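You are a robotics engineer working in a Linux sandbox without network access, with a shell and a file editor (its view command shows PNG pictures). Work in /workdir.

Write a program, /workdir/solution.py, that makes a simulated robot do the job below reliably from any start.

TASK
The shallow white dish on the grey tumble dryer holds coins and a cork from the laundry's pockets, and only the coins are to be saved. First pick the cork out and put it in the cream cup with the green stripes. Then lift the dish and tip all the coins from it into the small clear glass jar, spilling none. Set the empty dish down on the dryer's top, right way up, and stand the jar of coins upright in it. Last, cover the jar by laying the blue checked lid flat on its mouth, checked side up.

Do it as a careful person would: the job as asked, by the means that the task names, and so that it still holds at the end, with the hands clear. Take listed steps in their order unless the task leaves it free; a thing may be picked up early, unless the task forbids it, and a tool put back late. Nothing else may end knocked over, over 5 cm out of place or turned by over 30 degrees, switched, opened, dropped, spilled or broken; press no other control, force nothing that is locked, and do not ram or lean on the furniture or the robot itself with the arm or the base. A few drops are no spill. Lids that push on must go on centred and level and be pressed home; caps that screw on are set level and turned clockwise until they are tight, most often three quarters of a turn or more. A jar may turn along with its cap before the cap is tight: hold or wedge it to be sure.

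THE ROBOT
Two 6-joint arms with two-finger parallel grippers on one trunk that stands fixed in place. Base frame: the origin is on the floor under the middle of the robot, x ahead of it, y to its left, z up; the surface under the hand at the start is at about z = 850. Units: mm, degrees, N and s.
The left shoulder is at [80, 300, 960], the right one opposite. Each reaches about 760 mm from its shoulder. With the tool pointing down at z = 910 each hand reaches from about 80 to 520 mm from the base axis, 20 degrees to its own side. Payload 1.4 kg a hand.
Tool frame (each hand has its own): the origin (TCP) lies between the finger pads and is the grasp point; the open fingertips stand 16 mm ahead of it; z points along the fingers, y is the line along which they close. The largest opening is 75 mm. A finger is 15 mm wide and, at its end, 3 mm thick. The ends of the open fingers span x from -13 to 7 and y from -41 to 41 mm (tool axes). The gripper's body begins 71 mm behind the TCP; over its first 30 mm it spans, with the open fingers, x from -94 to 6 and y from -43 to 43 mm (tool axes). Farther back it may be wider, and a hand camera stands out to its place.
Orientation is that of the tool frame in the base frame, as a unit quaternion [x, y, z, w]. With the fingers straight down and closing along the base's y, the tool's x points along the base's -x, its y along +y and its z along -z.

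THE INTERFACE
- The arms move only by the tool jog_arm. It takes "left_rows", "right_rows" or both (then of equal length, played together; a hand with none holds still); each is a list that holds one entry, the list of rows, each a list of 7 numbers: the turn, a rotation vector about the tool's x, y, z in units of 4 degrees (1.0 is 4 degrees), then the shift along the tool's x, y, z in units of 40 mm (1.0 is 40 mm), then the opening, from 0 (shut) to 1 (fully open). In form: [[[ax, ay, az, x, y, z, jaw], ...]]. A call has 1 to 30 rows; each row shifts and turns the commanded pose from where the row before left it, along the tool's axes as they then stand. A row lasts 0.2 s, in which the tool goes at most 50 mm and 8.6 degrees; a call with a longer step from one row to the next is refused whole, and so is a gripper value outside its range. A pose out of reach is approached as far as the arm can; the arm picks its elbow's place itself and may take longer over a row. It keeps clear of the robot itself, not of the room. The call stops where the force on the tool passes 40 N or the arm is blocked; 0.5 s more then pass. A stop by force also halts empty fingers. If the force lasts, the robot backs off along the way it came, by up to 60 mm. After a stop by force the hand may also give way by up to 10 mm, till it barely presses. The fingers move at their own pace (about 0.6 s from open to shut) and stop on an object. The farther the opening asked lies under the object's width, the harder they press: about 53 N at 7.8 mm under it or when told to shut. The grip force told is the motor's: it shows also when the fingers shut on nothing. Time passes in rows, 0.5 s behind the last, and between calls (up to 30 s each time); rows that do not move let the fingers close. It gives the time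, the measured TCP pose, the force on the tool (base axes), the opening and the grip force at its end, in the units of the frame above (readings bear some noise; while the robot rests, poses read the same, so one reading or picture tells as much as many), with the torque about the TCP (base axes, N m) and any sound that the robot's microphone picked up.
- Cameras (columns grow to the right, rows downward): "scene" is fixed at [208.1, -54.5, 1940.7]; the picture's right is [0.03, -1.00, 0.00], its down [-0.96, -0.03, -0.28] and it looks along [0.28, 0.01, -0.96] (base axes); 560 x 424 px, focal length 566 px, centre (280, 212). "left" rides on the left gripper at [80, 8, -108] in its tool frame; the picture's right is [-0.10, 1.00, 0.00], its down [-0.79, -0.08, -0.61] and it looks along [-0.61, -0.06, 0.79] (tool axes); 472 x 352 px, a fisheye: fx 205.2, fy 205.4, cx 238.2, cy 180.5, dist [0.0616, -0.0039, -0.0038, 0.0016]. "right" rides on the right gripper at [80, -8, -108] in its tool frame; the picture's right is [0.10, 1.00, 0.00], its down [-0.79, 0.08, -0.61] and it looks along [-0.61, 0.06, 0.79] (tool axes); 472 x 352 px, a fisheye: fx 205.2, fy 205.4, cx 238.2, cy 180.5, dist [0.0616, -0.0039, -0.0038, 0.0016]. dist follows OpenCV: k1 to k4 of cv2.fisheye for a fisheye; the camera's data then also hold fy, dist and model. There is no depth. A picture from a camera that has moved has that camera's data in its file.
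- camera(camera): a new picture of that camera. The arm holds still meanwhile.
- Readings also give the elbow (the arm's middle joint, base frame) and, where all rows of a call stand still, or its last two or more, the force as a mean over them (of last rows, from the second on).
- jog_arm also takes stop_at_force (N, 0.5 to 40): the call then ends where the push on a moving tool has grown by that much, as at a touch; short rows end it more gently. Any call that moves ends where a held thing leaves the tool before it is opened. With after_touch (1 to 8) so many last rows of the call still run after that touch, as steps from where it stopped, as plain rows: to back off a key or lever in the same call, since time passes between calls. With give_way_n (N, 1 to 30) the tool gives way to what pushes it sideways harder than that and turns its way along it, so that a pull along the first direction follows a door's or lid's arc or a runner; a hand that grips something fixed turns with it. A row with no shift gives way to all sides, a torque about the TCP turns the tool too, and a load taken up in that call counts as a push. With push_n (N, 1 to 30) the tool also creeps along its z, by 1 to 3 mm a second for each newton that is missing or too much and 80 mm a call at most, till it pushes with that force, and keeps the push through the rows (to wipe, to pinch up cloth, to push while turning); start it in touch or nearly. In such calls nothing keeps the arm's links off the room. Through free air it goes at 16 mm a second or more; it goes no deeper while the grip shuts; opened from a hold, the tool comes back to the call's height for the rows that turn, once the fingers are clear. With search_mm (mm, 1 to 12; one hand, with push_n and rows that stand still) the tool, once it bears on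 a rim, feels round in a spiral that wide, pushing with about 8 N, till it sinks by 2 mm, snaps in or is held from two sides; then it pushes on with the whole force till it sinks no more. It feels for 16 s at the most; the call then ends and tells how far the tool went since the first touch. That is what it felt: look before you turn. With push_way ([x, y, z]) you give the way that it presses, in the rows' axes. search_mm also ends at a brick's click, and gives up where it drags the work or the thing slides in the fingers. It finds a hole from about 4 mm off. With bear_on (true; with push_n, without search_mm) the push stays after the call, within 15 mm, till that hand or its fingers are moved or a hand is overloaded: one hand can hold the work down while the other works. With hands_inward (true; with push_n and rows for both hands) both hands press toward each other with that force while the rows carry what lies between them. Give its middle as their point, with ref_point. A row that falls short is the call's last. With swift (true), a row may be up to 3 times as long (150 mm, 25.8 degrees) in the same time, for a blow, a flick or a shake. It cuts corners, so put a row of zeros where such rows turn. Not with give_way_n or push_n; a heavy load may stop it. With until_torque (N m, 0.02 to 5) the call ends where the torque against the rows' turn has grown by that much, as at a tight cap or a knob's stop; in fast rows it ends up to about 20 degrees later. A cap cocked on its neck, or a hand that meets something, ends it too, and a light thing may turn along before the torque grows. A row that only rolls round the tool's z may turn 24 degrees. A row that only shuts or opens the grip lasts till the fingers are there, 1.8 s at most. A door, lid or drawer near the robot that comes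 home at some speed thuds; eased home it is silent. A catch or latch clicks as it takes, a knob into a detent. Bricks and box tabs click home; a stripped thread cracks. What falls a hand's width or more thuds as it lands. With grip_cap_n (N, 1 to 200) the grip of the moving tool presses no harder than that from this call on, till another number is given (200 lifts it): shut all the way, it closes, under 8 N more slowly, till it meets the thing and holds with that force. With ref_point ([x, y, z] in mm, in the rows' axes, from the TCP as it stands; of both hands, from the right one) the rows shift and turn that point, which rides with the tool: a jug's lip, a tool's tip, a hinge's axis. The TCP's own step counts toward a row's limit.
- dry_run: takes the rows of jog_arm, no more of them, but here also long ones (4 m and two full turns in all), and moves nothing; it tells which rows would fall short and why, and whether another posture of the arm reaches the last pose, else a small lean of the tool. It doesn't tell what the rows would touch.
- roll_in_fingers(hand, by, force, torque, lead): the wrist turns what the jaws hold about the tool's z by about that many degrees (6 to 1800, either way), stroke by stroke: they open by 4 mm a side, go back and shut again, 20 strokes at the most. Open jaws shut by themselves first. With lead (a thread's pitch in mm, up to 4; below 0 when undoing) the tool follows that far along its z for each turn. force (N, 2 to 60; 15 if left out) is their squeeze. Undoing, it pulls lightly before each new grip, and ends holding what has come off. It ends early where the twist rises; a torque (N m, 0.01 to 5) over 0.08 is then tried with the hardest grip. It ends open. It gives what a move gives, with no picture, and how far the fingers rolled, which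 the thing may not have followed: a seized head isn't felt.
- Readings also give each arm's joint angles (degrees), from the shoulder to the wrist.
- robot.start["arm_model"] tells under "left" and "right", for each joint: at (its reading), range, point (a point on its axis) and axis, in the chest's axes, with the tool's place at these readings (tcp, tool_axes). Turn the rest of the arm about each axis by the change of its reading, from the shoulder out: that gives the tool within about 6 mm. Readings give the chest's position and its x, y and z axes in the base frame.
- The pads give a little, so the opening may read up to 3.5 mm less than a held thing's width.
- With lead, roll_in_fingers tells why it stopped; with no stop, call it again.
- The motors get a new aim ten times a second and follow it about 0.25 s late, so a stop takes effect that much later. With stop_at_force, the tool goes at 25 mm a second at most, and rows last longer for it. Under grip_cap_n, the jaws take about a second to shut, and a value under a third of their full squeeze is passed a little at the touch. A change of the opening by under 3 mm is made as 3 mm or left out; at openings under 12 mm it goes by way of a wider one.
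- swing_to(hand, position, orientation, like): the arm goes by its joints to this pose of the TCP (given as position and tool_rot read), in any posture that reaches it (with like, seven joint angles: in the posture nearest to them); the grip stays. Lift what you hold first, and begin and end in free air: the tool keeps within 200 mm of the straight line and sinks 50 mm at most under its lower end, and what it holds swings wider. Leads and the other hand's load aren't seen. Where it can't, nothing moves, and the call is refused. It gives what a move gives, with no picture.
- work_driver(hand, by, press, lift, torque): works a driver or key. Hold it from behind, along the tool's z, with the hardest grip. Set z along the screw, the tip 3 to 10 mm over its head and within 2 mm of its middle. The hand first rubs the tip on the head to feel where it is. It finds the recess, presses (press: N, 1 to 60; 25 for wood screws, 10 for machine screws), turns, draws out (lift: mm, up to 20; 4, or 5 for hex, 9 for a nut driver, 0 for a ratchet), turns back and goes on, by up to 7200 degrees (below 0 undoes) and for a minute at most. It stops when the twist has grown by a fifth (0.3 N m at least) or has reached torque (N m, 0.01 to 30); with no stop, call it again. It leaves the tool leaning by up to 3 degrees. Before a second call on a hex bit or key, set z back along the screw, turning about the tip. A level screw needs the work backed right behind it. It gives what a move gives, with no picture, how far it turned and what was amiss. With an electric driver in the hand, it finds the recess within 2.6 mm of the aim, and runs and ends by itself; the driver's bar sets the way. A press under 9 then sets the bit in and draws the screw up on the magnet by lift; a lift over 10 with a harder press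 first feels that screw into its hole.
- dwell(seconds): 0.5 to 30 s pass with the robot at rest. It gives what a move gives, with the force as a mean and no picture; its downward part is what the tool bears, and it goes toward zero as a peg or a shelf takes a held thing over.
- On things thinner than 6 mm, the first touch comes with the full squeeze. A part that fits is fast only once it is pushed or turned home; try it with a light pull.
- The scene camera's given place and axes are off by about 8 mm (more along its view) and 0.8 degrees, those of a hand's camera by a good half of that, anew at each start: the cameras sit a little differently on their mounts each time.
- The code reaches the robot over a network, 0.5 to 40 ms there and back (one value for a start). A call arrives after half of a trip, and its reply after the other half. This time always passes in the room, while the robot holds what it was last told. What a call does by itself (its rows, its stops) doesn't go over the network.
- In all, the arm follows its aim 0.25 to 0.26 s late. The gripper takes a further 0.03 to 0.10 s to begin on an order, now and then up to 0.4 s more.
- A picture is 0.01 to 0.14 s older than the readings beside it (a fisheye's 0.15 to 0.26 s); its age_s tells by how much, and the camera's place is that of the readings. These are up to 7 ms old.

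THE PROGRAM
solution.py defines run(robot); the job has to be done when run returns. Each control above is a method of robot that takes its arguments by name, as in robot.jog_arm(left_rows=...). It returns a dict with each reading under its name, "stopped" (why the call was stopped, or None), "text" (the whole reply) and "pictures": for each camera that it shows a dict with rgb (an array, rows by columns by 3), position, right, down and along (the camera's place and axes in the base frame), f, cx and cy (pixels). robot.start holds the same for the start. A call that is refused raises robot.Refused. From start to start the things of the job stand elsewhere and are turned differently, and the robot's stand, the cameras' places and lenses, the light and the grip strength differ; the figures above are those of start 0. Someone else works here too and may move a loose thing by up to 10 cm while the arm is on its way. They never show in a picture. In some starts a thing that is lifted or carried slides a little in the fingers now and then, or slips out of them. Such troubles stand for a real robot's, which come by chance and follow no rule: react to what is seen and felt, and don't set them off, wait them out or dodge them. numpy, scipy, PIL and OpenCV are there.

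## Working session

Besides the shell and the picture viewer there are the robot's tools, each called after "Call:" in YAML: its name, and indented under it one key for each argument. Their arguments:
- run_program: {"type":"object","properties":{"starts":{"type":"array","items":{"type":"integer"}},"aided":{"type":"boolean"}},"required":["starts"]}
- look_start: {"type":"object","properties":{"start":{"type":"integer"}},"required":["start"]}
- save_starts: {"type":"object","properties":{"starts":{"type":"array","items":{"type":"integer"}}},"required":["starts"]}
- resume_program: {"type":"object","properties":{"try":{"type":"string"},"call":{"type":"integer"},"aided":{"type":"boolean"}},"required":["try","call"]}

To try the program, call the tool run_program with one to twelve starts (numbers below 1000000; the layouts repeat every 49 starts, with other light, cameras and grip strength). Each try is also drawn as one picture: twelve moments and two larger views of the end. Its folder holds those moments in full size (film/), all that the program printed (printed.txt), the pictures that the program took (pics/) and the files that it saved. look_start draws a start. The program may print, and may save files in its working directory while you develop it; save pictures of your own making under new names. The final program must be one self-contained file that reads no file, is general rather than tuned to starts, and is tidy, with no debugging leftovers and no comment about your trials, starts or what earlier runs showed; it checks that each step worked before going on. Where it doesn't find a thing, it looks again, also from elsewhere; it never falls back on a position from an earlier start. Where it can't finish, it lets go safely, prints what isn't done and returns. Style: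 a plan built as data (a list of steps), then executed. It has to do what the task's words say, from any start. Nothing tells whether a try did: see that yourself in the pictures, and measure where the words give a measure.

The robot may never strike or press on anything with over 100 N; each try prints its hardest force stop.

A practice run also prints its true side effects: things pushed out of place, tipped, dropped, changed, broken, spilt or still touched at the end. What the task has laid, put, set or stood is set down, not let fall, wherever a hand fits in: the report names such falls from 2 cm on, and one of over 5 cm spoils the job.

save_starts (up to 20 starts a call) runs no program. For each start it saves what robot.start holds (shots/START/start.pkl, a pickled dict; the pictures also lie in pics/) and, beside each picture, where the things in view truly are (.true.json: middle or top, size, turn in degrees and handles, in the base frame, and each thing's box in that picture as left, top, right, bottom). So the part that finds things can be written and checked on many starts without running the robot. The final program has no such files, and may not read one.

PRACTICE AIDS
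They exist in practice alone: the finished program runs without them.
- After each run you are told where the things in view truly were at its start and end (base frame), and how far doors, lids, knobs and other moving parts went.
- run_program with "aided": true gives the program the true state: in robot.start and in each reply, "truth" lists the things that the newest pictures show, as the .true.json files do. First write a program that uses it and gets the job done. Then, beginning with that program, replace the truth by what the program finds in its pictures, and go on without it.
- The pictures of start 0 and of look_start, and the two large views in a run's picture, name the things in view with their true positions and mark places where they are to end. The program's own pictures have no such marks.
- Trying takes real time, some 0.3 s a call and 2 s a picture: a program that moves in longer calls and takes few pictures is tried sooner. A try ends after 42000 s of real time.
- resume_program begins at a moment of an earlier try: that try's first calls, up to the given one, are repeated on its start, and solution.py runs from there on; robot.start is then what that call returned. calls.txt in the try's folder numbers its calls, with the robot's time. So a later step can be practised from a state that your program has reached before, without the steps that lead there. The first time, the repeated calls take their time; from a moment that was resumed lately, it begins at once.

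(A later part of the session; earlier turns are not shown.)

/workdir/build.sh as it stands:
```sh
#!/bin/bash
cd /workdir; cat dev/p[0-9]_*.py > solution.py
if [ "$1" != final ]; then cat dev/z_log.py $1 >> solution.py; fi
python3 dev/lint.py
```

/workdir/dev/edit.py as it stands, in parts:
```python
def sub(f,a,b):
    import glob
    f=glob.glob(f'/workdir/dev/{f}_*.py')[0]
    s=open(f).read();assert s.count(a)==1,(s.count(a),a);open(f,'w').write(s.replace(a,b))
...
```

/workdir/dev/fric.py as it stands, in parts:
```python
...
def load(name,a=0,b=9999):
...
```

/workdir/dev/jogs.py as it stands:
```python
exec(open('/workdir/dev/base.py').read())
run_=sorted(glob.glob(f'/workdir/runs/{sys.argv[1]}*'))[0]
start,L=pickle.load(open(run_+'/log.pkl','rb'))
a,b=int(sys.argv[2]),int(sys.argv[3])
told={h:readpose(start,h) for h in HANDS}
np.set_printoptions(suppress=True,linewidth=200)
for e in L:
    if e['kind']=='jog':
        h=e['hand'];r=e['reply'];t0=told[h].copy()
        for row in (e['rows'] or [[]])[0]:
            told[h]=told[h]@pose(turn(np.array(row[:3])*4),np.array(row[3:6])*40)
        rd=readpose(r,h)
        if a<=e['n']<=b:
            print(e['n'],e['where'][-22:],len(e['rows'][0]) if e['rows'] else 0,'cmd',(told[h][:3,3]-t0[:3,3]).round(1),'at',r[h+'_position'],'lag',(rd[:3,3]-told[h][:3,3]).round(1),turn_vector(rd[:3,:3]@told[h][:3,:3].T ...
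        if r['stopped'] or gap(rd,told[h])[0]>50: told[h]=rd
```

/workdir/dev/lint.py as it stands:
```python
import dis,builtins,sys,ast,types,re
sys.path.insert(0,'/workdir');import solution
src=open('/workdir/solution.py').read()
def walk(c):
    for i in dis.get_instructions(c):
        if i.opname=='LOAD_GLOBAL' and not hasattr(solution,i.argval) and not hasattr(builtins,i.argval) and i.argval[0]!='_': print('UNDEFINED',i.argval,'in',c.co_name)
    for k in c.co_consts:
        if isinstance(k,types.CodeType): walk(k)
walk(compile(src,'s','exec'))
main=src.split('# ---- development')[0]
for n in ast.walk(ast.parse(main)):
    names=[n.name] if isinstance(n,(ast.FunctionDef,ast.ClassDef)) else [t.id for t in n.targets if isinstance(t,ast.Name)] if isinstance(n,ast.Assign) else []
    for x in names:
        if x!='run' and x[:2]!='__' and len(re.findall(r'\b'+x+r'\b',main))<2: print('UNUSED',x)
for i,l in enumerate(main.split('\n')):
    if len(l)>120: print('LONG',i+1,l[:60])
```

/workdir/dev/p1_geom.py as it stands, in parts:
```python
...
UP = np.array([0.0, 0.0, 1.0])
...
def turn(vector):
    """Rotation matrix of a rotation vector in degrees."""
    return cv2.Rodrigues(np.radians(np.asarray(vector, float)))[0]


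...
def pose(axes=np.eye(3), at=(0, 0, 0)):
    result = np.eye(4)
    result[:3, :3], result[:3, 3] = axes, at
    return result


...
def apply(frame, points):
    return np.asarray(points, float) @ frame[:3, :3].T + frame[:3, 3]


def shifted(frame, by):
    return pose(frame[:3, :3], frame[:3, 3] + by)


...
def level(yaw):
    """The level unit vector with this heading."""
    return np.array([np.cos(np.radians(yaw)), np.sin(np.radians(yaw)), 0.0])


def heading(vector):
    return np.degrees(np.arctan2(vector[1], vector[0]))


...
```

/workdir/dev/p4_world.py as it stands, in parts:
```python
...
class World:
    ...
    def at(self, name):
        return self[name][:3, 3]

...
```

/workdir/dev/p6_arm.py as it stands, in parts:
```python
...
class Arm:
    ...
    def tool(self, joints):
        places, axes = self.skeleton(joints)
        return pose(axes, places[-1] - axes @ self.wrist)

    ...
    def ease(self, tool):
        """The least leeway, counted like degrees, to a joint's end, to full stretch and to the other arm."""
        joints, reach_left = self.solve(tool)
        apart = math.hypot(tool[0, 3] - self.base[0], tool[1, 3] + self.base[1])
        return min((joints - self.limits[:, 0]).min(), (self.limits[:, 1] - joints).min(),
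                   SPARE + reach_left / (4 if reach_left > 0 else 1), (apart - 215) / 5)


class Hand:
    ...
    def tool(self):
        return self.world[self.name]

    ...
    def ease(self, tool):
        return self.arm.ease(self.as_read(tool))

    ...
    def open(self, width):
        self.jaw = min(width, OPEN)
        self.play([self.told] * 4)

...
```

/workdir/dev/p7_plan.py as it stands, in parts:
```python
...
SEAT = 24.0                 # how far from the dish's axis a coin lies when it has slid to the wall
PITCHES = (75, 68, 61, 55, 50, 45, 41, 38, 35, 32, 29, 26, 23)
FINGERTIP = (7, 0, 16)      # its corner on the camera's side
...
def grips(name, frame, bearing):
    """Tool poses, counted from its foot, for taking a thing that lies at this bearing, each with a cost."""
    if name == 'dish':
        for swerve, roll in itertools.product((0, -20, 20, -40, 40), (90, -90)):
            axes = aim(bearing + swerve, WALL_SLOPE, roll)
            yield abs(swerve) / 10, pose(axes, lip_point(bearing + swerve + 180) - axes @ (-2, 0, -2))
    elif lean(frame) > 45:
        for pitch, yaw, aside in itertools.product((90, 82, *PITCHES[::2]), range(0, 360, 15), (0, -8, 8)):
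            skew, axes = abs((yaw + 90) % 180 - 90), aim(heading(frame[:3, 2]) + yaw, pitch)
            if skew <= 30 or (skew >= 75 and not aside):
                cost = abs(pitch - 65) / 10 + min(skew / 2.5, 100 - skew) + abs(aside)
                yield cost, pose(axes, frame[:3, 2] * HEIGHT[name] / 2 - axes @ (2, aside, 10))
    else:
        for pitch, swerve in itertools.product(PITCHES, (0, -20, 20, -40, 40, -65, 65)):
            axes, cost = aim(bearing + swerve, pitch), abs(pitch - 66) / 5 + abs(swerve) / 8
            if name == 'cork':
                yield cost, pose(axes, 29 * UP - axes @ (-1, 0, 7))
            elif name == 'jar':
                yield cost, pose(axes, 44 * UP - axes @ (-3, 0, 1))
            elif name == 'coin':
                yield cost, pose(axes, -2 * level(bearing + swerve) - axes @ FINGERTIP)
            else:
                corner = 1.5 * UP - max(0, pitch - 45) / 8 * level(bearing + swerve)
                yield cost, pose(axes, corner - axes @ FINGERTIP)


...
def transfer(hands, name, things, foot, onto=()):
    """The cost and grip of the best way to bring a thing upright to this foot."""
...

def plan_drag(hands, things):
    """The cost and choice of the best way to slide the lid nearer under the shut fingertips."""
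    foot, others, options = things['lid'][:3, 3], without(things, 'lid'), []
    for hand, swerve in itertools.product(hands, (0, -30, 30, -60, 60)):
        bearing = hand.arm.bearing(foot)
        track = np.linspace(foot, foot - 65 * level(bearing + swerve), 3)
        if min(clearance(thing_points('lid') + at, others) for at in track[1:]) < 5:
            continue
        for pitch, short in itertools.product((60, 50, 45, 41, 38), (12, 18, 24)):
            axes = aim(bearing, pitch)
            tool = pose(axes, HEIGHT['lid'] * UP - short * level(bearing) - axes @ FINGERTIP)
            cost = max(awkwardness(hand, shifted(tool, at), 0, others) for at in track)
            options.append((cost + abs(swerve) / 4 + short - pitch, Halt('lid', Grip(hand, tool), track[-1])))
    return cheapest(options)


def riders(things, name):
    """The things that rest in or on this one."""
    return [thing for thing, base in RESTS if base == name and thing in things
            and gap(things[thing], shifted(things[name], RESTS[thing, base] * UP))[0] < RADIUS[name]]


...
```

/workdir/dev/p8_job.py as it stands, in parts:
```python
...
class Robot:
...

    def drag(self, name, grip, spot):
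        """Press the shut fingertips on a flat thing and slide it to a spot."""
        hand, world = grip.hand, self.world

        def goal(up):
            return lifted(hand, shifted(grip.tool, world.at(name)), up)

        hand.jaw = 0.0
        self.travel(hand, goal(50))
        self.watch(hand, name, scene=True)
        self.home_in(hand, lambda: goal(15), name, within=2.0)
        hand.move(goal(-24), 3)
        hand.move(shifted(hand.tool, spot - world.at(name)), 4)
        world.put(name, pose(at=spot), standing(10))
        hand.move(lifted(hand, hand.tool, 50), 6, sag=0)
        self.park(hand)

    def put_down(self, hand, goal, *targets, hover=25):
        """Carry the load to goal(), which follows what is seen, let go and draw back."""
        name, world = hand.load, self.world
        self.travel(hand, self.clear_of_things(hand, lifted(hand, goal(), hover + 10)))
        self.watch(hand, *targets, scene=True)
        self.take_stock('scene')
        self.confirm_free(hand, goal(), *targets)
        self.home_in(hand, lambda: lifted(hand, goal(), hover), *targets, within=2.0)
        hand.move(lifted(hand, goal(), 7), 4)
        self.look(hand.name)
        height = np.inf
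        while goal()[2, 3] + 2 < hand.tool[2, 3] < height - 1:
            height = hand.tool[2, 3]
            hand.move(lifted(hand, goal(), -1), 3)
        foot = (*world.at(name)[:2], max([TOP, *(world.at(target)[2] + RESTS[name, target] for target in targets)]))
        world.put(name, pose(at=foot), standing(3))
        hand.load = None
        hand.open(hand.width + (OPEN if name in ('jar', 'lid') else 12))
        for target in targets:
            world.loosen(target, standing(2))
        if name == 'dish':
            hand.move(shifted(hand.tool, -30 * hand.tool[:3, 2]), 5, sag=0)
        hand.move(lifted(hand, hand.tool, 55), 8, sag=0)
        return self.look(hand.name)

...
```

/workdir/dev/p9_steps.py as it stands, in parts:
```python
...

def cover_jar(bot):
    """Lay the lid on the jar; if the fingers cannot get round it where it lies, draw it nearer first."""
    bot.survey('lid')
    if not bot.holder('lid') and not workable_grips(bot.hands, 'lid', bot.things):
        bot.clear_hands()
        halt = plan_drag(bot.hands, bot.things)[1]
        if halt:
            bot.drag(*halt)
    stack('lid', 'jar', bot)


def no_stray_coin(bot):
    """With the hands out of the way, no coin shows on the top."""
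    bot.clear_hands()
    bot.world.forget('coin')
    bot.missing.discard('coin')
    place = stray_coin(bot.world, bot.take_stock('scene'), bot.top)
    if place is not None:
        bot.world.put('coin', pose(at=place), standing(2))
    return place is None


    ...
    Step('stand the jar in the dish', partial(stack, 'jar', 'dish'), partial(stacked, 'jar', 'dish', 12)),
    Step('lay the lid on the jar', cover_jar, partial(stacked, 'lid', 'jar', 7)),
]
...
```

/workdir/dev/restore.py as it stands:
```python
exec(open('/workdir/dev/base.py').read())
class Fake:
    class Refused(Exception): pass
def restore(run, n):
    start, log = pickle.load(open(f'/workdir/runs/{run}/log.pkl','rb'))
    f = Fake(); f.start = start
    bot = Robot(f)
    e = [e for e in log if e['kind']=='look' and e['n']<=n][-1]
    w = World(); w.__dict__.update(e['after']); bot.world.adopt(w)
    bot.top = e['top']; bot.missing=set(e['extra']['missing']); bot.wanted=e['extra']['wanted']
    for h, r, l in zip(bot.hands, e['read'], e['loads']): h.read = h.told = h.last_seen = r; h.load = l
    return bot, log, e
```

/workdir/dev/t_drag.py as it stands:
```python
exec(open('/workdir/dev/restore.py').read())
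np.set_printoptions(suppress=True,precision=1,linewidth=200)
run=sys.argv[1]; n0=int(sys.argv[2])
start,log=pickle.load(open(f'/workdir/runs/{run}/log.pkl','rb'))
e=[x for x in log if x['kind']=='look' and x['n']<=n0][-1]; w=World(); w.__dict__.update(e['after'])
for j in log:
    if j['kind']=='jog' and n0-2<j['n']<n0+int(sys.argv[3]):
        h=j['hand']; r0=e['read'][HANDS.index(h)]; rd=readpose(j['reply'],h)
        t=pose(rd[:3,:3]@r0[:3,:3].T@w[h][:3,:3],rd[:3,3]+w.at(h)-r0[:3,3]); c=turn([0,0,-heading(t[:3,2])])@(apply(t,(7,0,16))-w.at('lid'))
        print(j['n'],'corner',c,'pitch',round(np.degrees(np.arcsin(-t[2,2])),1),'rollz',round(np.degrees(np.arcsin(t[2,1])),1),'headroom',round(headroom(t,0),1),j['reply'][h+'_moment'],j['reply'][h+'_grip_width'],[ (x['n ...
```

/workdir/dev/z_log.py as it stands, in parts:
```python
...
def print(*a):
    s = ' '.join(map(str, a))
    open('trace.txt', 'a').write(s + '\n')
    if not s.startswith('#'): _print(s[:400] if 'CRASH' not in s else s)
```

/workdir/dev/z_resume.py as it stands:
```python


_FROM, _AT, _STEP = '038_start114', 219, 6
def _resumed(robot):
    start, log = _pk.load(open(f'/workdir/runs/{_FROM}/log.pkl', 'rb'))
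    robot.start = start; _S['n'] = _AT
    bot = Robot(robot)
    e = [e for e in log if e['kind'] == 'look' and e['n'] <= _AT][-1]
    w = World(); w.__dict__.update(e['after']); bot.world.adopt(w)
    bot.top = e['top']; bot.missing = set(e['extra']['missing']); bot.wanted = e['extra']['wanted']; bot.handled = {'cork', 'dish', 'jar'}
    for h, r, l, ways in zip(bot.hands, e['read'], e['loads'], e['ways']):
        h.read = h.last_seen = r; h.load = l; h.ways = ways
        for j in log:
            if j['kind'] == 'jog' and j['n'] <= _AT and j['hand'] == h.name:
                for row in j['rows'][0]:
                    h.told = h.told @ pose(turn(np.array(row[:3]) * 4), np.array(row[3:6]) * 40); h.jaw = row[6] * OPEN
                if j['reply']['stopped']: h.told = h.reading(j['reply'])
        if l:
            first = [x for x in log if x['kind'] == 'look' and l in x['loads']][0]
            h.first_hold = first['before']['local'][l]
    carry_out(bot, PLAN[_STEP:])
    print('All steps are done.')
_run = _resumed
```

```bash
cd /workdir && sed -n 50,75p runs/038_start114/trace.txt | cut -c1-220; python3 dev/jogs.py 038_start114 224 246 j; python3 dev/t_drag.py 038_start114 231 10; python3 dev/t_drag.py 038_start114 241 3; python3 - <<'EOF'
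import pickle
s,L=pickle.load(open('/workdir/runs/038_start114/log.pkl','rb'))
for j in L:
    if j['kind']=='jog' and j['n'] in (230,240,242,243,246,250):
        print(j['n'],[x for x in j['reply'].get('truth',[]) if 'lid' in x['name']][:1])
EOF
```

```text
#183 210.4s succeeds>stack>take>pick_up l:cup0.60 l:lid0.98 l:jar0.58 | dp [-2.1 -4.1 -4.7] dr [ 0.2  1.3 -1.3] w 74.9 dish[  3 -10  -1] jar[ 2 -9 -1] lid[ 2 -9  0]
#184 210.4s succeeds>stack>take>pick_up>take_stock s:dish1.00 s:cup1.00 s:lid1.00 dish[  3 -10  -1] jar[ 2 -9 -1] lid[  2 -10   0]
#187 212.8s succeeds>stack>take>pick_up>home_in l:cup0.60 l:lid1.00 l:jar0.56 | dp [-3.2 -4.7 -3.7] dr [ 0.4  1.4 -1.1] w 74.9 dish[  3 -10  -1] jar[ 2 -9 -1] lid[ 2 -9  0]
#190 215.8s succeeds>stack>take>pick_up>home_in l:cup0.58 l:lid1.00 l:jar0.63 | dp [-2.3 -5.8 -6. ] dr [-0.2  1.3 -0.9] w 74.9 dish[  3 -10  -1] jar[ 2 -9 -1] lid[ 2 -9  0]
#198 224.2s succeeds>stack>take>pick_up l:cup0.57 l:lid0.96 | dp [-1.7 -4.5 -5.5] dr [-0.5  1.4 -1.4] w 52.0 dish[  3 -10  -1] jar[ 2 -9 -1]t1/1 lid[ 2 -9  0]
#202 229.3s succeeds>stack>stand>put_down l:dish0.94 s:dish1.00 l:cup0.69 s:cup1.00 l:lid0.98 s:lid1.00 | dp [ 0.2 -7.8 -5.6] dr [-0.8  1.4 -1.6] w 51.7 dish[ 3 -9 -1] jar[  6 -11  -2]t1/1 lid[ 2 -9 -1]
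#203 229.3s succeeds>stack>stand>put_down>take_stock s:dish1.00 s:cup1.00 s:lid1.00 dish[  3 -10  -1] jar[  6 -11  -2]t1/1 lid[ 2 -9 -1]
#206 231.6s succeeds>stack>stand>put_down>home_in l:dish1.00 l:cup0.67 l:lid1.00 | dp [ 0.3 -8.  -5.6] dr [-0.9  1.4 -1.7] w 51.7 dish[ 3 -9 -1] jar[  6 -11  -1]t0/0 lid[ 2 -9 -1]
#209 234.0s succeeds>stack>stand>put_down l:dish1.00 l:cup0.63 l:lid0.96 | dp [ 0.5 -7.6 -4.8] dr [-1.   1.3 -1.7] w 51.7 dish[  2 -10  -1] jar[  6 -12  -2]t0/0 lid[ 2 -9 -1]
#215 240.2s succeeds>stack>stand>put_down l:dish1.00 l:cup0.53 l:lid1.00 l:jar0.73 | dp [ 1.2 -8.3 -5. ] dr [-0.8  1.4 -1.8] w 74.9 dish[  3 -10   0] jar[ 2 -9  0] lid[  3 -10  -1]
#218 245.2s succeeds>stacked>survey>take_stock s:dish1.00 s:cup1.00 s:lid1.00 s:jar0.89 dish[  3 -10   0] jar[ 3 -9  0] lid[  3 -10  -1]
#219 245.2s succeeds>stack>survey>take_stock s:dish1.00 s:cup1.00 s:lid1.00 s:jar0.89 dish[  3 -10   0] jar[ 3 -9  0] lid[  2 -10  -1]
#222 251.2s succeeds>stack>take>pick_up l:cup0.78 l:lid0.98 | dp [ -0.  -10.1  -6.3] dr [-1.2  1.9 -2. ] w 74.9 dish[  3 -10   0] jar[ 3 -9  0] lid[  2 -10  -1]
#223 251.2s succeeds>stack>take>pick_up>take_stock s:dish1.00 s:cup1.00 s:jar0.90 dish[  3 -10   0] jar[ 3 -9  0] lid[  2 -10  -1]
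#231 258.3s succeeds>stack>take>pick_up>home_in l:cup0.50 l:lid0.93 | dp [ -1.2 -10.2  -7.2] dr [-1.5  2.1 -2. ] w 74.9 dish[  3 -10   0] jar[ 3 -9  0] lid[  3 -10  -1]
#241 265.8s succeeds>stack>take>pick_up>home_in l:cup0.50 l:lid0.94 | dp [ -1.7 -10.5  -6.9] dr [-1.2  2.  -1.8] w 74.9 dish[  3 -10   0] jar[ 3 -9  0] lid[ 3 -9 -1]
  !! setback #242 succeeds>stack>take>pick_up: ('the fingers missed the lid',)
Setback: the fingers missed the lid.
#247 279.9s succeeds>stack>survey>take_stock s:dish1.00 s:cup1.00 s:jar0.90 dish[  3 -10   0] jar[ 3 -9  0] lid[-29  -1  -1]
  !! setback #247 succeeds>stack>take: ('no hand can bring the lid to its place',)
Setback: no hand can bring the lid to its place.
#252 287.7s succeeds>stack>survey>take_stock s:dish1.00 s:cup1.00 s:lid1.00 s:jar0.89 dish[  3 -10   0] jar[ 3 -9  0] lid[  2 -10   0]
  !! setback #252 succeeds>stack>take: ('no hand can bring the lid to its place',)
Setback: no hand can bring the lid to its place.
#257 294.4s succeeds>stack>survey>take_stock s:dish1.00 s:cup1.00 s:lid1.00 s:jar0.89 dish[  3 -10   0] jar[ 3 -9  0] lid[  2 -10   0]
  !! setback #257 succeeds>stack>take: ('no hand can bring the lid to its place',)
224 up>home_in>settle>move 7 cmd [ -5.    9.7 -41.9] at [731.9, 155.6, 881.1] lag [-1.1 -1.4 -3.6] [0.1 0.2 0. ] F [-4.  1. -1.] w 74.9 [12. 68. 36. 22. 88. -3.]
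225 me_in>settle>move>rest 1 cmd [0. 0. 0.] at [732.0, 155.6, 881.3] lag [-1.  -1.4 -3.4] [0.1 0.2 0. ] F [-3.  1. -1.] w 74.9 [12. 68. 36. 22. 88. -3.]
226 up>home_in>settle>move 2 cmd [ 4.1 -3.5 15. ] at [739.3, 153.7, 907.9] lag [2.2 0.2 8.1] [-0.1 -0.8  0.2] F [ 9. -2.  1.] w 74.9 [12. 69. 30. 24. 88. -3.]
227 me_in>settle>move>rest 1 cmd [0. 0. 0.] at [738.4, 152.9, 905.6] lag [ 1.3 -0.6  5.8] [-0.  -0.4  0.2] F [ 2. -0.  1.] w 74.9 [12. 69. 30. 24. 88. -3.]
228 me_in>settle>move>rest 1 cmd [0. 0. 0.] at [738.4, 152.9, 905.5] lag [ 1.3 -0.6  5.7] [-0.  -0.4  0.2] F [ 2. -1.  1.] w 74.9 [12. 69. 30. 24. 88. -3.]
229 up>home_in>settle>move 2 cmd [-1.  -0.4  2.9] at [734.8, 153.0, 894.4] lag [-1.3 -0.1 -8.2] [0.3 0.8 0.1] F [ 4. -1.  0.] w 74.9 [12. 68. 33. 23. 88. -3.]
230 me_in>settle>move>rest 1 cmd [0. 0. 0.] at [734.8, 153.0, 894.5] lag [-1.3 -0.1 -8.1] [0.3 0.8 0.1] F [ 7. -2. -0.] w 74.9 [12. 68. 33. 23. 88. -3.]
232 up>home_in>settle>move 1 cmd [ 2.3  0.5 -7.6] at [738.7, 153.3, 904.8] lag [ 0.3 -0.2  9.8] [ 0.1 -0.8  0. ] F [-6.  1.  1.] w 74.9 [12. 69. 31. 24. 88. -3.]
233 me_in>settle>move>rest 1 cmd [0. 0. 0.] at [738.7, 153.2, 905.1] lag [ 0.3 -0.3 10.1] [ 0.1 -0.9  0. ] F [-7.  1.  0.] w 74.9 [12. 69. 31. 24. 88. -3.]
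234 up>home_in>settle>move 2 cmd [-1.1 -0.6 -7.2] at [737.3, 152.9, 892.4] lag [ 0.  -0.   4.6] [ 0.3 -0.7 -0. ] F [ 5. -1. -0.] w 74.9 [12. 69. 32. 23. 88. -3.]
235 me_in>settle>move>rest 1 cmd [0. 0. 0.] at [737.4, 153.3, 894.3] lag [0.1 0.4 6.5] [ 0.3 -0.7  0.1] F [-0. -1.  0.] w 74.9 [12. 69. 31. 23. 88. -3.]
236 me_in>settle>move>rest 1 cmd [0. 0. 0.] at [737.4, 153.1, 894.1] lag [0.1 0.2 6.3] [ 0.3 -0.7  0.1] F [-6.  1.  0.] w 74.9 [12. 70. 31. 23. 88. -3.]
237 up>home_in>settle>move 4 cmd [ -2.5   0.3 -20. ] at [736.3, 152.5, 877.0] lag [ 1.5 -0.7  9.3] [ 0.2 -0.9  0.1] F [-16.   3.   1.] w 74.9 [12. 72. 30. 24. 87. -3.]
238 me_in>settle>move>rest 1 cmd [0. 0. 0.] at [736.4, 152.6, 877.1] lag [ 1.6 -0.6  9.4] [ 0.1 -0.9  0. ] F [-8.  2.  0.] w 74.9 [12. 72. 30. 24. 87. -3.]
239 up>home_in>settle>move 1 cmd [0.1 0.7 9.4] at [735.3, 153.9, 871.6] lag [ 0.4  0.1 -5.5] [ 0.   0.4 -0.1] F [ 0.  1. -0.] w 74.9 [12. 72. 31. 24. 87. -3.]
240 me_in>settle>move>rest 1 cmd [0. 0. 0.] at [735.3, 153.7, 871.8] lag [ 0.4 -0.1 -5.3] [ 0.   0.4 -0.1] F [ 5. -1. -1.] w 74.9 [12. 72. 31. 24. 87. -3.]
242 tack>take>pick_up>shut 7 cmd [0. 0. 0.] at [734.5, 154.1, 873.5] lag [-0.4  0.3 -3.6] [ 0.   0.3 -0.2] F [-5.  0. -2.] w 0.0 [12. 71. 32. 23. 87. -3.]
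243 succeeds>recover 5 cmd [0. 0. 0.] at [734.6, 154.1, 873.6] lag [-0.3  0.3 -3.5] [ 0.   0.3 -0.2] F [-4.  1. -1.] w 0.0 [12. 71. 32. 23. 87. -3.]
244 succeeds>recover>open 4 cmd [0. 0. 0.] at [735.7, 153.5, 878.1] lag [ 0.8 -0.3  1. ] [-0.  -0.2 -0.2] F [ 4. -2.  0.] w 12.0 [12. 71. 31. 23. 87. -3.]
245 succeeds>recover>move 16 cmd [  5.8  -0.2 106.7] at [741.8, 153.2, 983.8] lag [ 1.2 -0.5 -0. ] [ 0.1 -0.  -0. ] F [ 7. -2.  1.] w 12.0 [12. 63. 29. 24. 87. -3.]
246 eeds>recover>move>rest 1 cmd [0. 0. 0.] at [741.8, 153.2, 983.6] lag [ 1.2 -0.5 -0.2] [ 0.   0.  -0.1] F [ 4. -1.  1.] w 12.0 [12. 63. 29. 24. 87. -3.]
230 corner [-7.8 -0.1 22.2] pitch 36.5 rollz 0.3 headroom 25.0 [0.01, 0.04, 0.05] 74.9 [('spare jam lid', None)]
232 corner [-3.7  1.  32.7] pitch 35.3 rollz 0.2 headroom 32.1 [0.05, 0.06, 0.03] 74.9 [('spare jam lid', None)]
233 corner [-3.7  0.9 33. ] pitch 35.2 rollz 0.2 headroom 32.2 [0.01, -0.02, 0.03] 74.9 [('spare jam lid', None)]
234 corner [-5.2  0.2 20.1] pitch 36.2 rollz 0.1 headroom 22.2 [0.03, 0.01, 0.0] 74.9 [('spare jam lid', None)]
235 corner [-5.2  0.7 22. ] pitch 36.2 rollz 0.2 headroom 24.1 [0.06, 0.05, 0.02] 74.9 [('spare jam lid', None)]
236 corner [-5.2  0.5 21.8] pitch 36.2 rollz 0.2 headroom 23.9 [0.08, -0.05, 0.01] 74.9 [('spare jam lid', None)]
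237 corner [-6.5 -0.5  4.5] pitch 37.7 rollz -0.1 headroom 10.9 [-0.03, -0.08, 0.0] 74.9 [('spare jam lid', None)]
238 corner [-6.5 -0.4  4.6] pitch 37.7 rollz -0.2 headroom 10.9 [-0.04, -0.07, 0.01] 74.9 [('spare jam lid', None)]
239 corner [-7.9  0.7 -1. ] pitch 38.2 rollz -0.2 headroom 6.6 [0.01, 0.01, 0.06] 74.9 [('spare jam lid', None)]
240 corner [-7.9  0.5 -0.8] pitch 38.2 rollz -0.2 headroom 6.8 [0.01, -0.01, 0.02] 74.9 [('spare jam lid', None)]
240 corner [-8.5 -1.1 -0.4] pitch 38.1 rollz -0.2 headroom 6.9 [0.01, -0.01, 0.02] 74.9 [('spare jam lid', None)]
242 corner [-9.3 -0.9  1.3] pitch 37.9 rollz -0.1 headroom 8.2 [-0.03, -0.03, -0.01] 0.0 [('spare jam lid', None)]
243 corner [-9.2 -0.9  1.4] pitch 37.9 rollz -0.1 headroom 8.3 [0.0, -0.06, 0.04] 0.0 [('spare jam lid', None)]
230 [{'name': 'spare jam lid', 'centre': [747.0, 149.0, 855.0], 'size': [66.0, 63.0, 10.0], 'yaw': 81.0, 'tilt': 0, 'foot_top_z': [850.0, 860.0]}]
240 [{'name': 'spare jam lid', 'centre': [747.0, 149.0, 855.0], 'size': [66.0, 63.0, 10.0], 'yaw': 81.0, 'tilt': 0, 'foot_top_z': [850.0, 860.0]}]
242 [{'name': 'spare jam lid', 'centre': [779.0, 141.0, 855.0], 'size': [66.0, 63.0, 10.0], 'yaw': 110.0, 'tilt': 0, 'foot_top_z': [850.0, 860.0]}]
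243 [{'name': 'spare jam lid', 'centre': [779.0, 141.0, 855.0], 'size': [66.0, 63.0, 10.0], 'yaw': 110.0, 'tilt': 0, 'foot_top_z': [850.0, 860.0]}]
246 [{'name': 'spare jam lid', 'centre': [779.0, 141.0, 855.0], 'size': [66.0, 63.0, 10.0], 'yaw': 110.0, 'tilt': 0, 'foot_top_z': [850.0, 860.0]}]
250 [{'name': 'spare jam lid', 'centre': [779.0, 141.0, 855.0], 'size': [66.0, 63.0, 10.0], 'yaw': 110.0, 'tilt': 0, 'foot_top_z': [850.0, 860.0]}]
```

```bash
cd /workdir && O=1 python3 dev/pics.py 038_start114 hand 2 1 - 241
```

```text
(no output)
```

View /tmp/m.png

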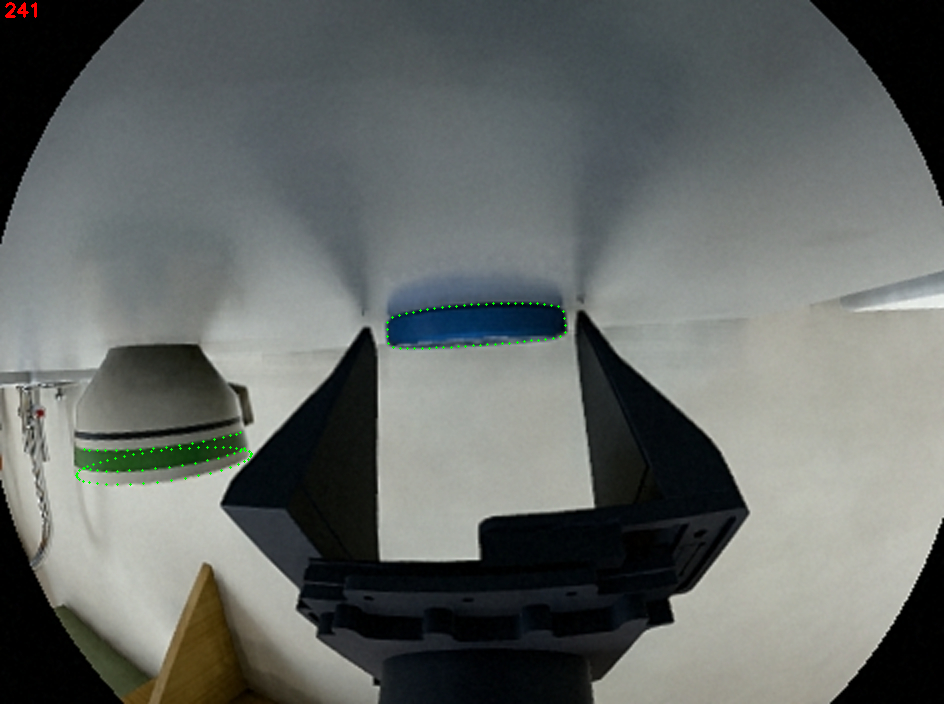

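```bash
cd /workdir && cat dev/edit.py; cat > /tmp/e.py <<'EOF'
exec(open('/workdir/dev/edit.py').read())
import re,glob
def cut(part,start,end):
    f=glob.glob(f'/workdir/dev/{part}_*.py')[0]; s=open(f).read()
    a=s.index(start); b=s.index(end,a); open(f,'w').write(s[:a]+s[b:])
cut('p7','def plan_drag','def riders')
cut('p8','    def drag(','    def put_down')
cut('p9','def cover_jar','def no_stray_coin')
sub('p9',"cover_jar, partial","partial(stack, 'lid', 'jar'), partial")
sub('p7','41, 38, 35, 32, 29, 26, 23)','41, 38, 36, 33, 30, 26, 23)')
sub('p7',"""                corner = 1.5 * UP - max(0, pitch - 45) / 8 * level(bearing + swerve)
                yield cost, pose(axes, corner - axes @ FINGERTIP)
""","""                for short in (0, 2, 4, 6, 9, 12, 16):
                    corner = 1.5 * UP - (short + max(0, pitch - 45) / 8) * level(bearing + swerve)
                    yield cost + 5 * short, pose(axes, corner - axes @ FINGERTIP)
""")
EOF
python3 /tmp/e.py; ./build.sh dev/z_resume.py
cat > dev/t_far.py <<'EOF'
exec(open('/workdir/dev/restore.py').read())
import time
for r in sorted(glob.glob('/workdir/runs/0[23]*')):
    try: start,log=pickle.load(open(r+'/log.pkl','rb'))
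    except Exception: continue
    looks=[e for e in log if e.get('kind')=='look' and 'stacked' in e['where']]
    if not looks or 'extra' not in looks[0]: continue
    try: bot,log,e=restore(r.split('/')[-1],looks[0]['n'])
    except Exception as x: continue
    if 'lid' not in bot.things: continue
    d=min(np.linalg.norm((bot.world.at('lid')-h.arm.base)[:2]) for h in bot.hands)
    if d<660: continue
    t=time.time(); c,g=transfer(bot.hands,'lid',bot.things,bot.world.at('jar')+68*UP,['jar'])
    if g is None: print(r[-12:],round(d),None); continue
    k=turn([0,0,-heading(g.tool[:3,2])])@apply(g.tool,FINGERTIP)
    print(r[-12:],round(d),round(c),'short',round(-k[0],1),'pitch',round(np.degrees(np.arcsin(-g.tool[2,2]))),'ease',round(g.hand.ease(shifted(g.tool,bot.world.at('lid'))),1),round(time.time()-t,1),'s')
EOF
python3 dev/t_far.py
```

```text
def sub(f,a,b):
    import glob
    f=glob.glob(f'/workdir/dev/{f}_*.py')[0]
    s=open(f).read();assert s.count(a)==1,(s.count(a),a);open(f,'w').write(s.replace(a,b))
def between_sub(f,a,z,b):
    import glob
    f=glob.glob(f'/workdir/dev/{f}_*.py')[0]
    s=open(f).read();i=s.index(a);j=s.index(z,i+1) if z else len(s);open(f,'w').write(s[:i]+b+s[j:])
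/020_start16 701 46 short -0.0 pitch 36 ease 3.6 0.1 s
/022_start28 668 6 short -0.0 pitch 38 ease 9.9 0.1 s
/022_start50 662 5 short -0.0 pitch 41 ease 10.3 0.1 s
/028_start65 699 49 short -0.0 pitch 36 ease 3.4 0.1 s
038_start114 708 48 short -0.0 pitch 36 ease 3.6 0.1 s
```

Call:
resume_program:
  try: "038_start114"
  call: 219
  aided: true

```text
start 114: the program ran to its end; ended at 289 s after 42 calls; force stops 0; side effects: none; picture: runs/041_start114/film.png
truly, at the start (base frame, mm): cork middle [662.0, -152.0, 878.0], turned -90.0 degrees; rinsed cider cup middle [731.0, -14.0, 879.0], turned -3.0 degrees; trinket dish middle [650.0, -170.0, 862.0], turned -90.0 degrees; yoghurt jar middle [585.0, 12.0, 884.0], turned 73.0 degrees; coin middle [644.0, -184.0, 863.0], turned -170.0 degrees; coin middle [666.0, -186.0, 861.0], turned -51.0 degrees; tumble dryer top top [585.0, 0.0, 850.0], turned -90.0 degrees; spare jam lid middle [747.0, 149.0, 855.0], turned 81.0 degrees; tumble dryer water tank middle [368.0, 188.0, 768.0], slid to 0.0 (shut 0.0, open 200.0); tumble dryer program dial middle [286.0, 5.0, 776.0], turned to 0.0 degrees (shut 0.0, open 315.0); washing machine program dial middle [296.0, 655.0, 776.0], turned to 0.0 degrees (shut 0.0, open 315.0); guest towel middle [570.0, 650.0, 861.0], its own corners [[354.0, 776.0, 853.0], [355.0, 768.0, 859.0], [352.0, 763.0, 864.0], [370.0, 770.0, 870.0]], 26% lying open
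truly, at the end (base frame, mm): cork middle [725.0, -11.0, 874.0], turned -129.0 degrees; rinsed cider cup middle [731.0, -14.0, 879.0], turned -2.0 degrees; trinket dish middle [468.0, 113.0, 862.0], turned -63.0 degrees; yoghurt jar middle [466.0, 116.0, 892.0], turned 76.0 degrees; coin middle [457.0, 116.0, 863.0], turned 149.0 degrees; coin middle [475.0, 122.0, 866.0], turned 130.0 degrees; coin middle [456.0, 118.0, 865.0], turned -34.0 degrees; tumble dryer top top [585.0, 0.0, 850.0], turned -90.0 degrees; spare jam lid middle [466.0, 113.0, 931.0], turned 70.0 degrees; guest towel middle [570.0, 650.0, 861.0], its own corners [[354.0, 776.0, 853.0], [355.0, 768.0, 859.0], [352.0, 763.0, 864.0], [370.0, 770.0, 870.0]], 26% lying open; tumble dryer water tank middle [368.0, 188.0, 768.0], slid to 0.0 (shut 0.0, open 200.0)
truly, parts that move: tumble dryer water tank slides from 0 (shut) to 200 (open) mm: 0 at the start, 0 to 0 on the way, 0 at the end; tumble dryer program dial turns from 0 (shut) to 315 (open) degrees: 0 at the start, 0 to 0 on the way, 0 at the end; washing machine program dial turns from 0 (shut) to 315 (open) degrees: 0 at the start, 0 to 0 on the way, 0 at the end; washing machine power button slides from 0 (shut) to 2 (open) mm: -0 at the start, -0 to -0 on the way, -0 at the end; washing machine start button slides from 0 (shut) to 2 (open) mm: -0 at the start, -0 to -0 on the way, -0 at the end; washing machine soap drawer slides from 0 (shut) to 200 (open) mm: 0 at the start, 0 to 0 on the way, 0 at the end
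All steps are done.
```

```bash
cd /workdir && cut -c1-200 runs/041_start114/trace.txt | head -8; n=$(grep "pick_up>home_in" runs/041_start114/trace.txt | tail -1 | cut -d' ' -f1 | tr -d '#'); python3 dev/t_drag.py 041_start114 $n 6 | cut -c1-110; ./build.sh
```

```text
#220 0s succeeds>stack>survey>take_stock s:dish1.00 s:cup1.00 s:lid1.00 s:jar0.85 dish[  3 -10   0] jar[ 3 -9  0] lid[  2 -10   0]
#223 251.4s succeeds>stack>take>pick_up l:cup0.68 l:lid0.96 | dp [ -0.3 -10.7  -6.4] dr [-1.8  1.9 -2.1] w 74.9 dish[  3 -10   0] jar[ 3 -9  0] lid[  2 -10   0]
#224 251.4s succeeds>stack>take>pick_up>take_stock s:dish1.00 s:cup1.00 s:jar0.83 dish[  3 -10   0] jar[ 3 -9  0] lid[  2 -10   0]
#232 258.1s succeeds>stack>take>pick_up>home_in l:lid0.95 l:cup0.45 | dp [ -1.2 -10.5  -6.7] dr [-1.9  1.9 -2.3] w 74.9 dish[  3 -10   0] jar[ 3 -9  0] lid[  2 -10   0]
#237 262.0s succeeds>stack>take>pick_up>home_in l:cup0.45 l:lid1.00 | dp [ -1.2 -10.7  -7.2] dr [-1.7  1.9 -2.4] w 74.9 dish[  3 -10   0] jar[ 3 -9  0] lid[  3 -10   0]
#241 267.2s succeeds>stack>take>pick_up l:cup0.46 l:lid0.95 | dp [ -0.6 -11.   -7.6] dr [-2.   2.1 -2.5] w 64.5 dish[  3 -10   0] jar[ 3 -9  0] lid[  2 -11   0]t1/1
#245 272.4s succeeds>stack>stand>put_down l:dish1.00 s:dish1.00 l:cup0.57 s:cup1.00 l:lid1.00 s:lid1.00 l:jar0.59 s:jar0.85 | dp [ 1.8 -6.3 -5.9] dr [-0.9  1.3 -2.1] w 64.5 dish[  3 -10   0] jar[ 2 -9
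#246 272.4s succeeds>stack>stand>put_down>take_stock s:dish1.00 s:cup1.00 s:lid1.00 s:jar0.78 dish[  3 -10   0] jar[ 2 -9  0] lid[ 4 -8 -1]t0/0
236 corner [-1.1 -0.2 -0.6] pitch 35.9 rollz -0.2 headroom 0.8 [-0.02, 0.01, -0.02] 74.9 [('spare jam lid', No
238 corner [-0.9  0.3  1.5] pitch 35.8 rollz 0.0 headroom 2.6 [-0.06, -0.08, 0.01] 64.5 [('spare jam lid', Non
239 corner [-0.5  0.3 20.3] pitch 34.8 rollz 0.1 headroom 18.4 [-0.05, -0.05, 0.02] 64.5 [('spare jam lid', No
240 corner [-0.3  0.1 20.8] pitch 34.7 rollz 0.1 headroom 18.6 [0.04, -0.03, 0.0] 64.5 [('spare jam lid', None
242 corner [-238.4 -149.4  111.9] pitch 36.0 rollz -0.1 headroom 113.5 [0.03, 0.08, 0.01] 64.5 [('spare jam li
```

Call:
run_program:
  starts: [163,212,126,122]
  aided: true

```text
start 163: the program ran to its end; ended at 302 s after 258 calls; force stops 0; side effects: none; picture: runs/042_start163/film.png
truly, at the start (base frame, mm): cork middle [662.0, -152.0, 878.0], turned -90.0 degrees; rinsed cider cup middle [731.0, -14.0, 879.0], turned -3.0 degrees; trinket dish middle [650.0, -170.0, 862.0], turned -90.0 degrees; yoghurt jar middle [585.0, 12.0, 884.0], turned 73.0 degrees; coin middle [644.0, -184.0, 863.0], turned -170.0 degrees; coin middle [666.0, -186.0, 861.0], turned -51.0 degrees; tumble dryer top top [585.0, 0.0, 850.0], turned -90.0 degrees; spare jam lid middle [747.0, 149.0, 855.0], turned 81.0 degrees; tumble dryer water tank middle [368.0, 188.0, 768.0], slid to 0.0 (shut 0.0, open 200.0); washing machine start button middle [304.0, 395.0, 760.0], slid to -0.0 (shut 0.0, open 2.0); tumble dryer program dial middle [286.0, 5.0, 776.0], turned to 0.0 degrees (shut 0.0, open 315.0); washing machine program dial middle [296.0, 655.0, 776.0], turned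 to 0.0 degrees (shut 0.0, open 315.0); guest towel middle [570.0, 650.0, 861.0], its own corners [[354.0, 776.0, 853.0], [355.0, 768.0, 859.0], [352.0, 763.0, 864.0], [370.0, 770.0, 870.0]], 26% lying open
truly, at the end (base frame, mm): cork middle [727.0, -10.0, 874.0], turned -120.0 degrees; rinsed cider cup middle [731.0, -14.0, 879.0], turned -2.0 degrees; trinket dish middle [475.0, 116.0, 862.0], turned -57.0 degrees; yoghurt jar middle [472.0, 118.0, 892.0], turned 77.0 degrees; coin middle [476.0, 115.0, 863.0], turned -160.0 degrees; coin middle [478.0, 125.0, 867.0], turned -54.0 degrees; coin middle [481.0, 119.0, 865.0], turned 16.0 degrees; tumble dryer top top [585.0, 0.0, 850.0], turned -90.0 degrees; spare jam lid middle [473.0, 116.0, 931.0], turned 70.0 degrees; guest towel middle [570.0, 650.0, 861.0], its own corners [[354.0, 776.0, 853.0], [355.0, 768.0, 859.0], [352.0, 763.0, 864.0], [370.0, 770.0, 870.0]], 26% lying open; tumble dryer water tank middle [368.0, 188.0, 768.0], slid to 0.0 (shut 0.0, open 200.0)
truly, parts that move: tumble dryer water tank slides from 0 (shut) to 200 (open) mm: 0 at the start, 0 to 0 on the way, 0 at the end; washing machine start button slides from 0 (shut) to 2 (open) mm: -0 at the start, -0 to -0 on the way, -0 at the end; tumble dryer program dial turns from 0 (shut) to 315 (open) degrees: 0 at the start, 0 to 0 on the way, 0 at the end; washing machine program dial turns from 0 (shut) to 315 (open) degrees: 0 at the start, 0 to 0 on the way, 0 at the end; washing machine power button slides from 0 (shut) to 2 (open) mm: -0 at the start, -0 to -0 on the way, -0 at the end; tumble dryer start button slides from 0 (shut) to 2 (open) mm: -0 at the start, -0 to -0 on the way, -0 at the end; tumble dryer power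 button slides from 0 (shut) to 2 (open) mm: -0 at the start, -0 to -0 on the way, -0 at the end
All steps are done.

start 212: the program ran to its end; ended at 298 s after 261 calls; force stops 0; side effects: none; picture: runs/042_start212/film.png
truly, at the start (base frame, mm): cork middle [662.0, -152.0, 878.0], turned -90.0 degrees; rinsed cider cup middle [731.0, -14.0, 879.0], turned -3.0 degrees; trinket dish middle [650.0, -170.0, 862.0], turned -90.0 degrees; yoghurt jar middle [585.0, 12.0, 884.0], turned 73.0 degrees; coin middle [644.0, -184.0, 863.0], turned -170.0 degrees; coin middle [666.0, -186.0, 861.0], turned -51.0 degrees; tumble dryer top top [585.0, 0.0, 850.0], turned -90.0 degrees; spare jam lid middle [747.0, 149.0, 855.0], turned 81.0 degrees; tumble dryer water tank middle [368.0, 188.0, 768.0], slid to 0.0 (shut 0.0, open 200.0); tumble dryer program dial middle [286.0, 5.0, 776.0], turned to 0.0 degrees (shut 0.0, open 315.0); washing machine program dial middle [296.0, 655.0, 776.0], turned to 0.0 degrees (shut 0.0, open 315.0); guest towel middle [570.0, 650.0, 861.0], its own corners [[354.0, 776.0, 853.0], [355.0, 768.0, 859.0], [352.0, 763.0, 864.0], [370.0, 770.0, 870.0]], 26% lying open
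truly, at the end (base frame, mm): cork middle [725.0, -10.0, 874.0], turned -124.0 degrees; rinsed cider cup middle [731.0, -14.0, 879.0], turned -3.0 degrees; trinket dish middle [479.0, 118.0, 862.0], turned -58.0 degrees; yoghurt jar middle [478.0, 119.0, 892.0], turned 77.0 degrees; coin middle [485.0, 116.0, 863.0], turned 73.0 degrees; coin middle [483.0, 110.0, 867.0], turned -46.0 degrees; coin middle [475.0, 125.0, 865.0], turned 2.0 degrees; tumble dryer top top [585.0, 0.0, 850.0], turned -90.0 degrees; spare jam lid middle [480.0, 117.0, 931.0], turned 71.0 degrees; guest towel middle [570.0, 650.0, 861.0], its own corners [[354.0, 776.0, 853.0], [355.0, 768.0, 859.0], [352.0, 763.0, 864.0], [370.0, 770.0, 870.0]], 26% lying open; tumble dryer water tank middle [368.0, 188.0, 768.0], slid to 0.0 (shut 0.0, open 200.0)
truly, parts that move: tumble dryer water tank slides from 0 (shut) to 200 (open) mm: 0 at the start, 0 to 0 on the way, 0 at the end; tumble dryer program dial turns from 0 (shut) to 315 (open) degrees: 0 at the start, 0 to 0 on the way, 0 at the end; washing machine program dial turns from 0 (shut) to 315 (open) degrees: 0 at the start, 0 to 0 on the way, 0 at the end; washing machine start button slides from 0 (shut) to 2 (open) mm: -0 at the start, -0 to -0 on the way, -0 at the end; washing machine power button slides from 0 (shut) to 2 (open) mm: -0 at the start, -0 to -0 on the way, -0 at the end; tumble dryer start button slides from 0 (shut) to 2 (open) mm: -0 at the start, -0 to -0 on the way, -0 at the end; tumble dryer power button slides from 0 (shut) to 2 (open) mm: -0 at the start, -0 to -0 on the way, -0 at the end
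All steps are done.

start 126: the program ran to its end; ended at 306 s after 273 calls; force stops 0; side effects: none; picture: runs/042_start126/film.png
truly, at the start (base frame, mm): cork middle [677.0, -202.0, 878.0], turned -90.0 degrees; rinsed cider cup middle [759.0, -83.0, 879.0], turned 73.0 degrees; trinket dish middle [665.0, -220.0, 862.0], turned -90.0 degrees; yoghurt jar middle [492.0, -44.0, 884.0], turned -72.0 degrees; coin middle [659.0, -234.0, 863.0], turned -170.0 degrees; coin middle [681.0, -236.0, 861.0], turned -51.0 degrees; tumble dryer top top [585.0, -50.0, 850.0], turned -90.0 degrees; spare jam lid middle [692.0, 84.0, 855.0], turned 127.0 degrees; tumble dryer water tank middle [368.0, 138.0, 768.0], slid to 0.0 (shut 0.0, open 200.0); tumble dryer program dial middle [286.0, -45.0, 776.0], turned to 0.0 degrees (shut 0.0, open 315.0); washing machine program dial middle [296.0, 605.0, 776.0], turned to 0.0 degrees (shut 0.0, open 315.0); guest towel middle [570.0, 600.0, 861.0], its own corners [[354.0, 726.0, 853.0], [355.0, 718.0, 859.0], [352.0, 713.0, 864.0], [370.0, 720.0, 870.0]], 26% lying open
truly, at the end (base frame, mm): cork middle [763.0, -93.0, 874.0], turned -125.0 degrees; rinsed cider cup middle [759.0, -83.0, 879.0], turned 73.0 degrees; trinket dish middle [398.0, 72.0, 862.0], turned -54.0 degrees; yoghurt jar middle [397.0, 71.0, 892.0], turned -57.0 degrees; coin middle [394.0, 78.0, 863.0], turned 53.0 degrees; coin middle [391.0, 64.0, 865.0], turned -168.0 degrees; coin middle [405.0, 76.0, 866.0], turned -123.0 degrees; tumble dryer top top [585.0, -50.0, 850.0], turned -90.0 degrees; spare jam lid middle [400.0, 72.0, 931.0], turned 112.0 degrees; guest towel middle [570.0, 600.0, 861.0], its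 own corners [[354.0, 726.0, 853.0], [355.0, 718.0, 859.0], [352.0, 713.0, 864.0], [370.0, 720.0, 870.0]], 26% lying open; tumble dryer start button middle [294.0, -305.0, 760.0], slid to -0.0 (shut 0.0, open 2.0); tumble dryer power button middle [294.0, -200.0, 760.0], slid to -0.0 (shut 0.0, open 2.0); tumble dryer water tank middle [368.0, 138.0, 768.0], slid to 0.0 (shut 0.0, open 200.0)
truly, parts that move: tumble dryer water tank slides from 0 (shut) to 200 (open) mm: 0 at the start, 0 to 0 on the way, 0 at the end; tumble dryer program dial turns from 0 (shut) to 315 (open) degrees: 0 at the start, 0 to 0 on the way, 0 at the end; washing machine program dial turns from 0 (shut) to 315 (open) degrees: 0 at the start, 0 to 0 on the way, 0 at the end; washing machine start button slides from 0 (shut) to 2 (open) mm: -0 at the start, -0 to -0 on the way, -0 at the end; washing machine power button slides from 0 (shut) to 2 (open) mm: -0 at the start, -0 to -0 on the way, -0 at the end; tumble dryer start button slides from 0 (shut) to 2 (open) mm: -0 at the start, -0 to -0 on the way, -0 at the end; tumble dryer power button slides from 0 (shut) to 2 (open) mm: -0 at the start, -0 to -0 on the way, -0 at the end; washing machine soap drawer slides from 0 (shut) to 200 (open) mm: 0 at the start, 0 to 0 on the way, 0 at the end
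All steps are done.

start 122: the program ran to its end; ended at 323 s after 263 calls; force stops 0; side effects: none; picture: runs/042_start122/film.png
truly, at the start (base frame, mm): cork middle [605.0, -202.0, 878.0], turned -90.0 degrees; rinsed cider cup middle [828.0, -153.0, 879.0], turned -11.0 degrees; trinket dish middle [593.0, -220.0, 862.0], turned -90.0 degrees; yoghurt jar middle [426.0, -87.0, 884.0], turned -146.0 degrees; coin middle [587.0, -234.0, 863.0], turned -170.0 degrees; coin middle [609.0, -236.0, 861.0], turned -51.0 degrees; tumble dryer top top [635.0, -50.0, 850.0], turned -90.0 degrees; spare jam lid middle [524.0, 164.0, 855.0], turned 120.0 degrees; tumble dryer start button middle [344.0, -305.0, 760.0], slid to -0.0 (shut 0.0, open 2.0); washing machine start button middle [354.0, 345.0, 760.0], slid to -0.0 (shut 0.0, open 2.0); tumble dryer power button middle [344.0, -200.0, 760.0], slid to -0.0 (shut 0.0, open 2.0); tumble dryer water tank middle [418.0, 138.0, 768.0], slid to 0.0 (shut 0.0, open 200.0); washing machine power button middle [354.0, 450.0, 760.0], slid to -0.0 (shut 0.0, open 2.0); tumble dryer program dial middle [336.0, -45.0, 776.0], turned to 0.0 degrees (shut 0.0, open 315.0); washing machine program dial middle [346.0, 605.0, 776.0], turned to 0.0 degrees (shut 0.0, open 315.0); guest towel middle [620.0, 600.0, 861.0], its own corners [[404.0, 726.0, 853.0], [405.0, 718.0, 859.0], [402.0, 713.0, 864.0], [420.0, 720.0, 870.0]], 26% lying open
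truly, at the end (base frame, mm): cork middle [827.0, -143.0, 874.0], turned -125.0 degrees; rinsed cider cup middle [828.0, -153.0, 879.0], turned -11.0 degrees; trinket dish middle [452.0, 49.0, 862.0], turned -59.0 degrees; yoghurt jar middle [453.0, 50.0, 892.0], turned -134.0 degrees; coin middle [443.0, 52.0, 865.0], turned -80.0 degrees; coin middle [465.0, 50.0, 869.0], turned 40.0 degrees; tumble dryer top top [635.0, -50.0, 850.0], turned -90.0 degrees; spare jam lid middle [453.0, 51.0, 931.0], turned 105.0 degrees; washing machine program dial middle [346.0, 605.0, 776.0], turned to 0.0 degrees (shut 0.0, open 315.0); tumble dryer start button middle [344.0, -305.0, 760.0], slid to -0.0 (shut 0.0, open 2.0); guest towel middle [620.0, 600.0, 861.0], its own corners [[404.0, 726.0, 853.0], [405.0, 718.0, 859.0], [402.0, 713.0, 864.0], [420.0, 720.0, 870.0]], 26% lying open
truly, parts that move: tumble dryer start button slides from 0 (shut) to 2 (open) mm: -0 at the start, -0 to -0 on the way, -0 at the end; washing machine start button slides from 0 (shut) to 2 (open) mm: -0 at the start, -0 to -0 on the way, -0 at the end; tumble dryer power button slides from 0 (shut) to 2 (open) mm: -0 at the start, -0 to -0 on the way, -0 at the end; tumble dryer water tank slides from 0 (shut) to 200 (open) mm: 0 at the start, 0 to 0 on the way, 0 at the end; washing machine power button slides from 0 (shut) to 2 (open) mm: -0 at the start, -0 to -0 on the way, -0 at the end; tumble dryer program dial turns from 0 (shut) to 315 (open) degrees: 0 at the start, 0 to 0 on the way, 0 at the end; washing machine program dial turns from 0 (shut) to 315 (open) degrees: 0 at the start, 0 to 0 on the way, 0 at the end; washing machine soap drawer slides from 0 (shut) to 200 (open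) mm: 0 at the start, 0 to 0 on the way, 0 at the end
All steps are done.
```

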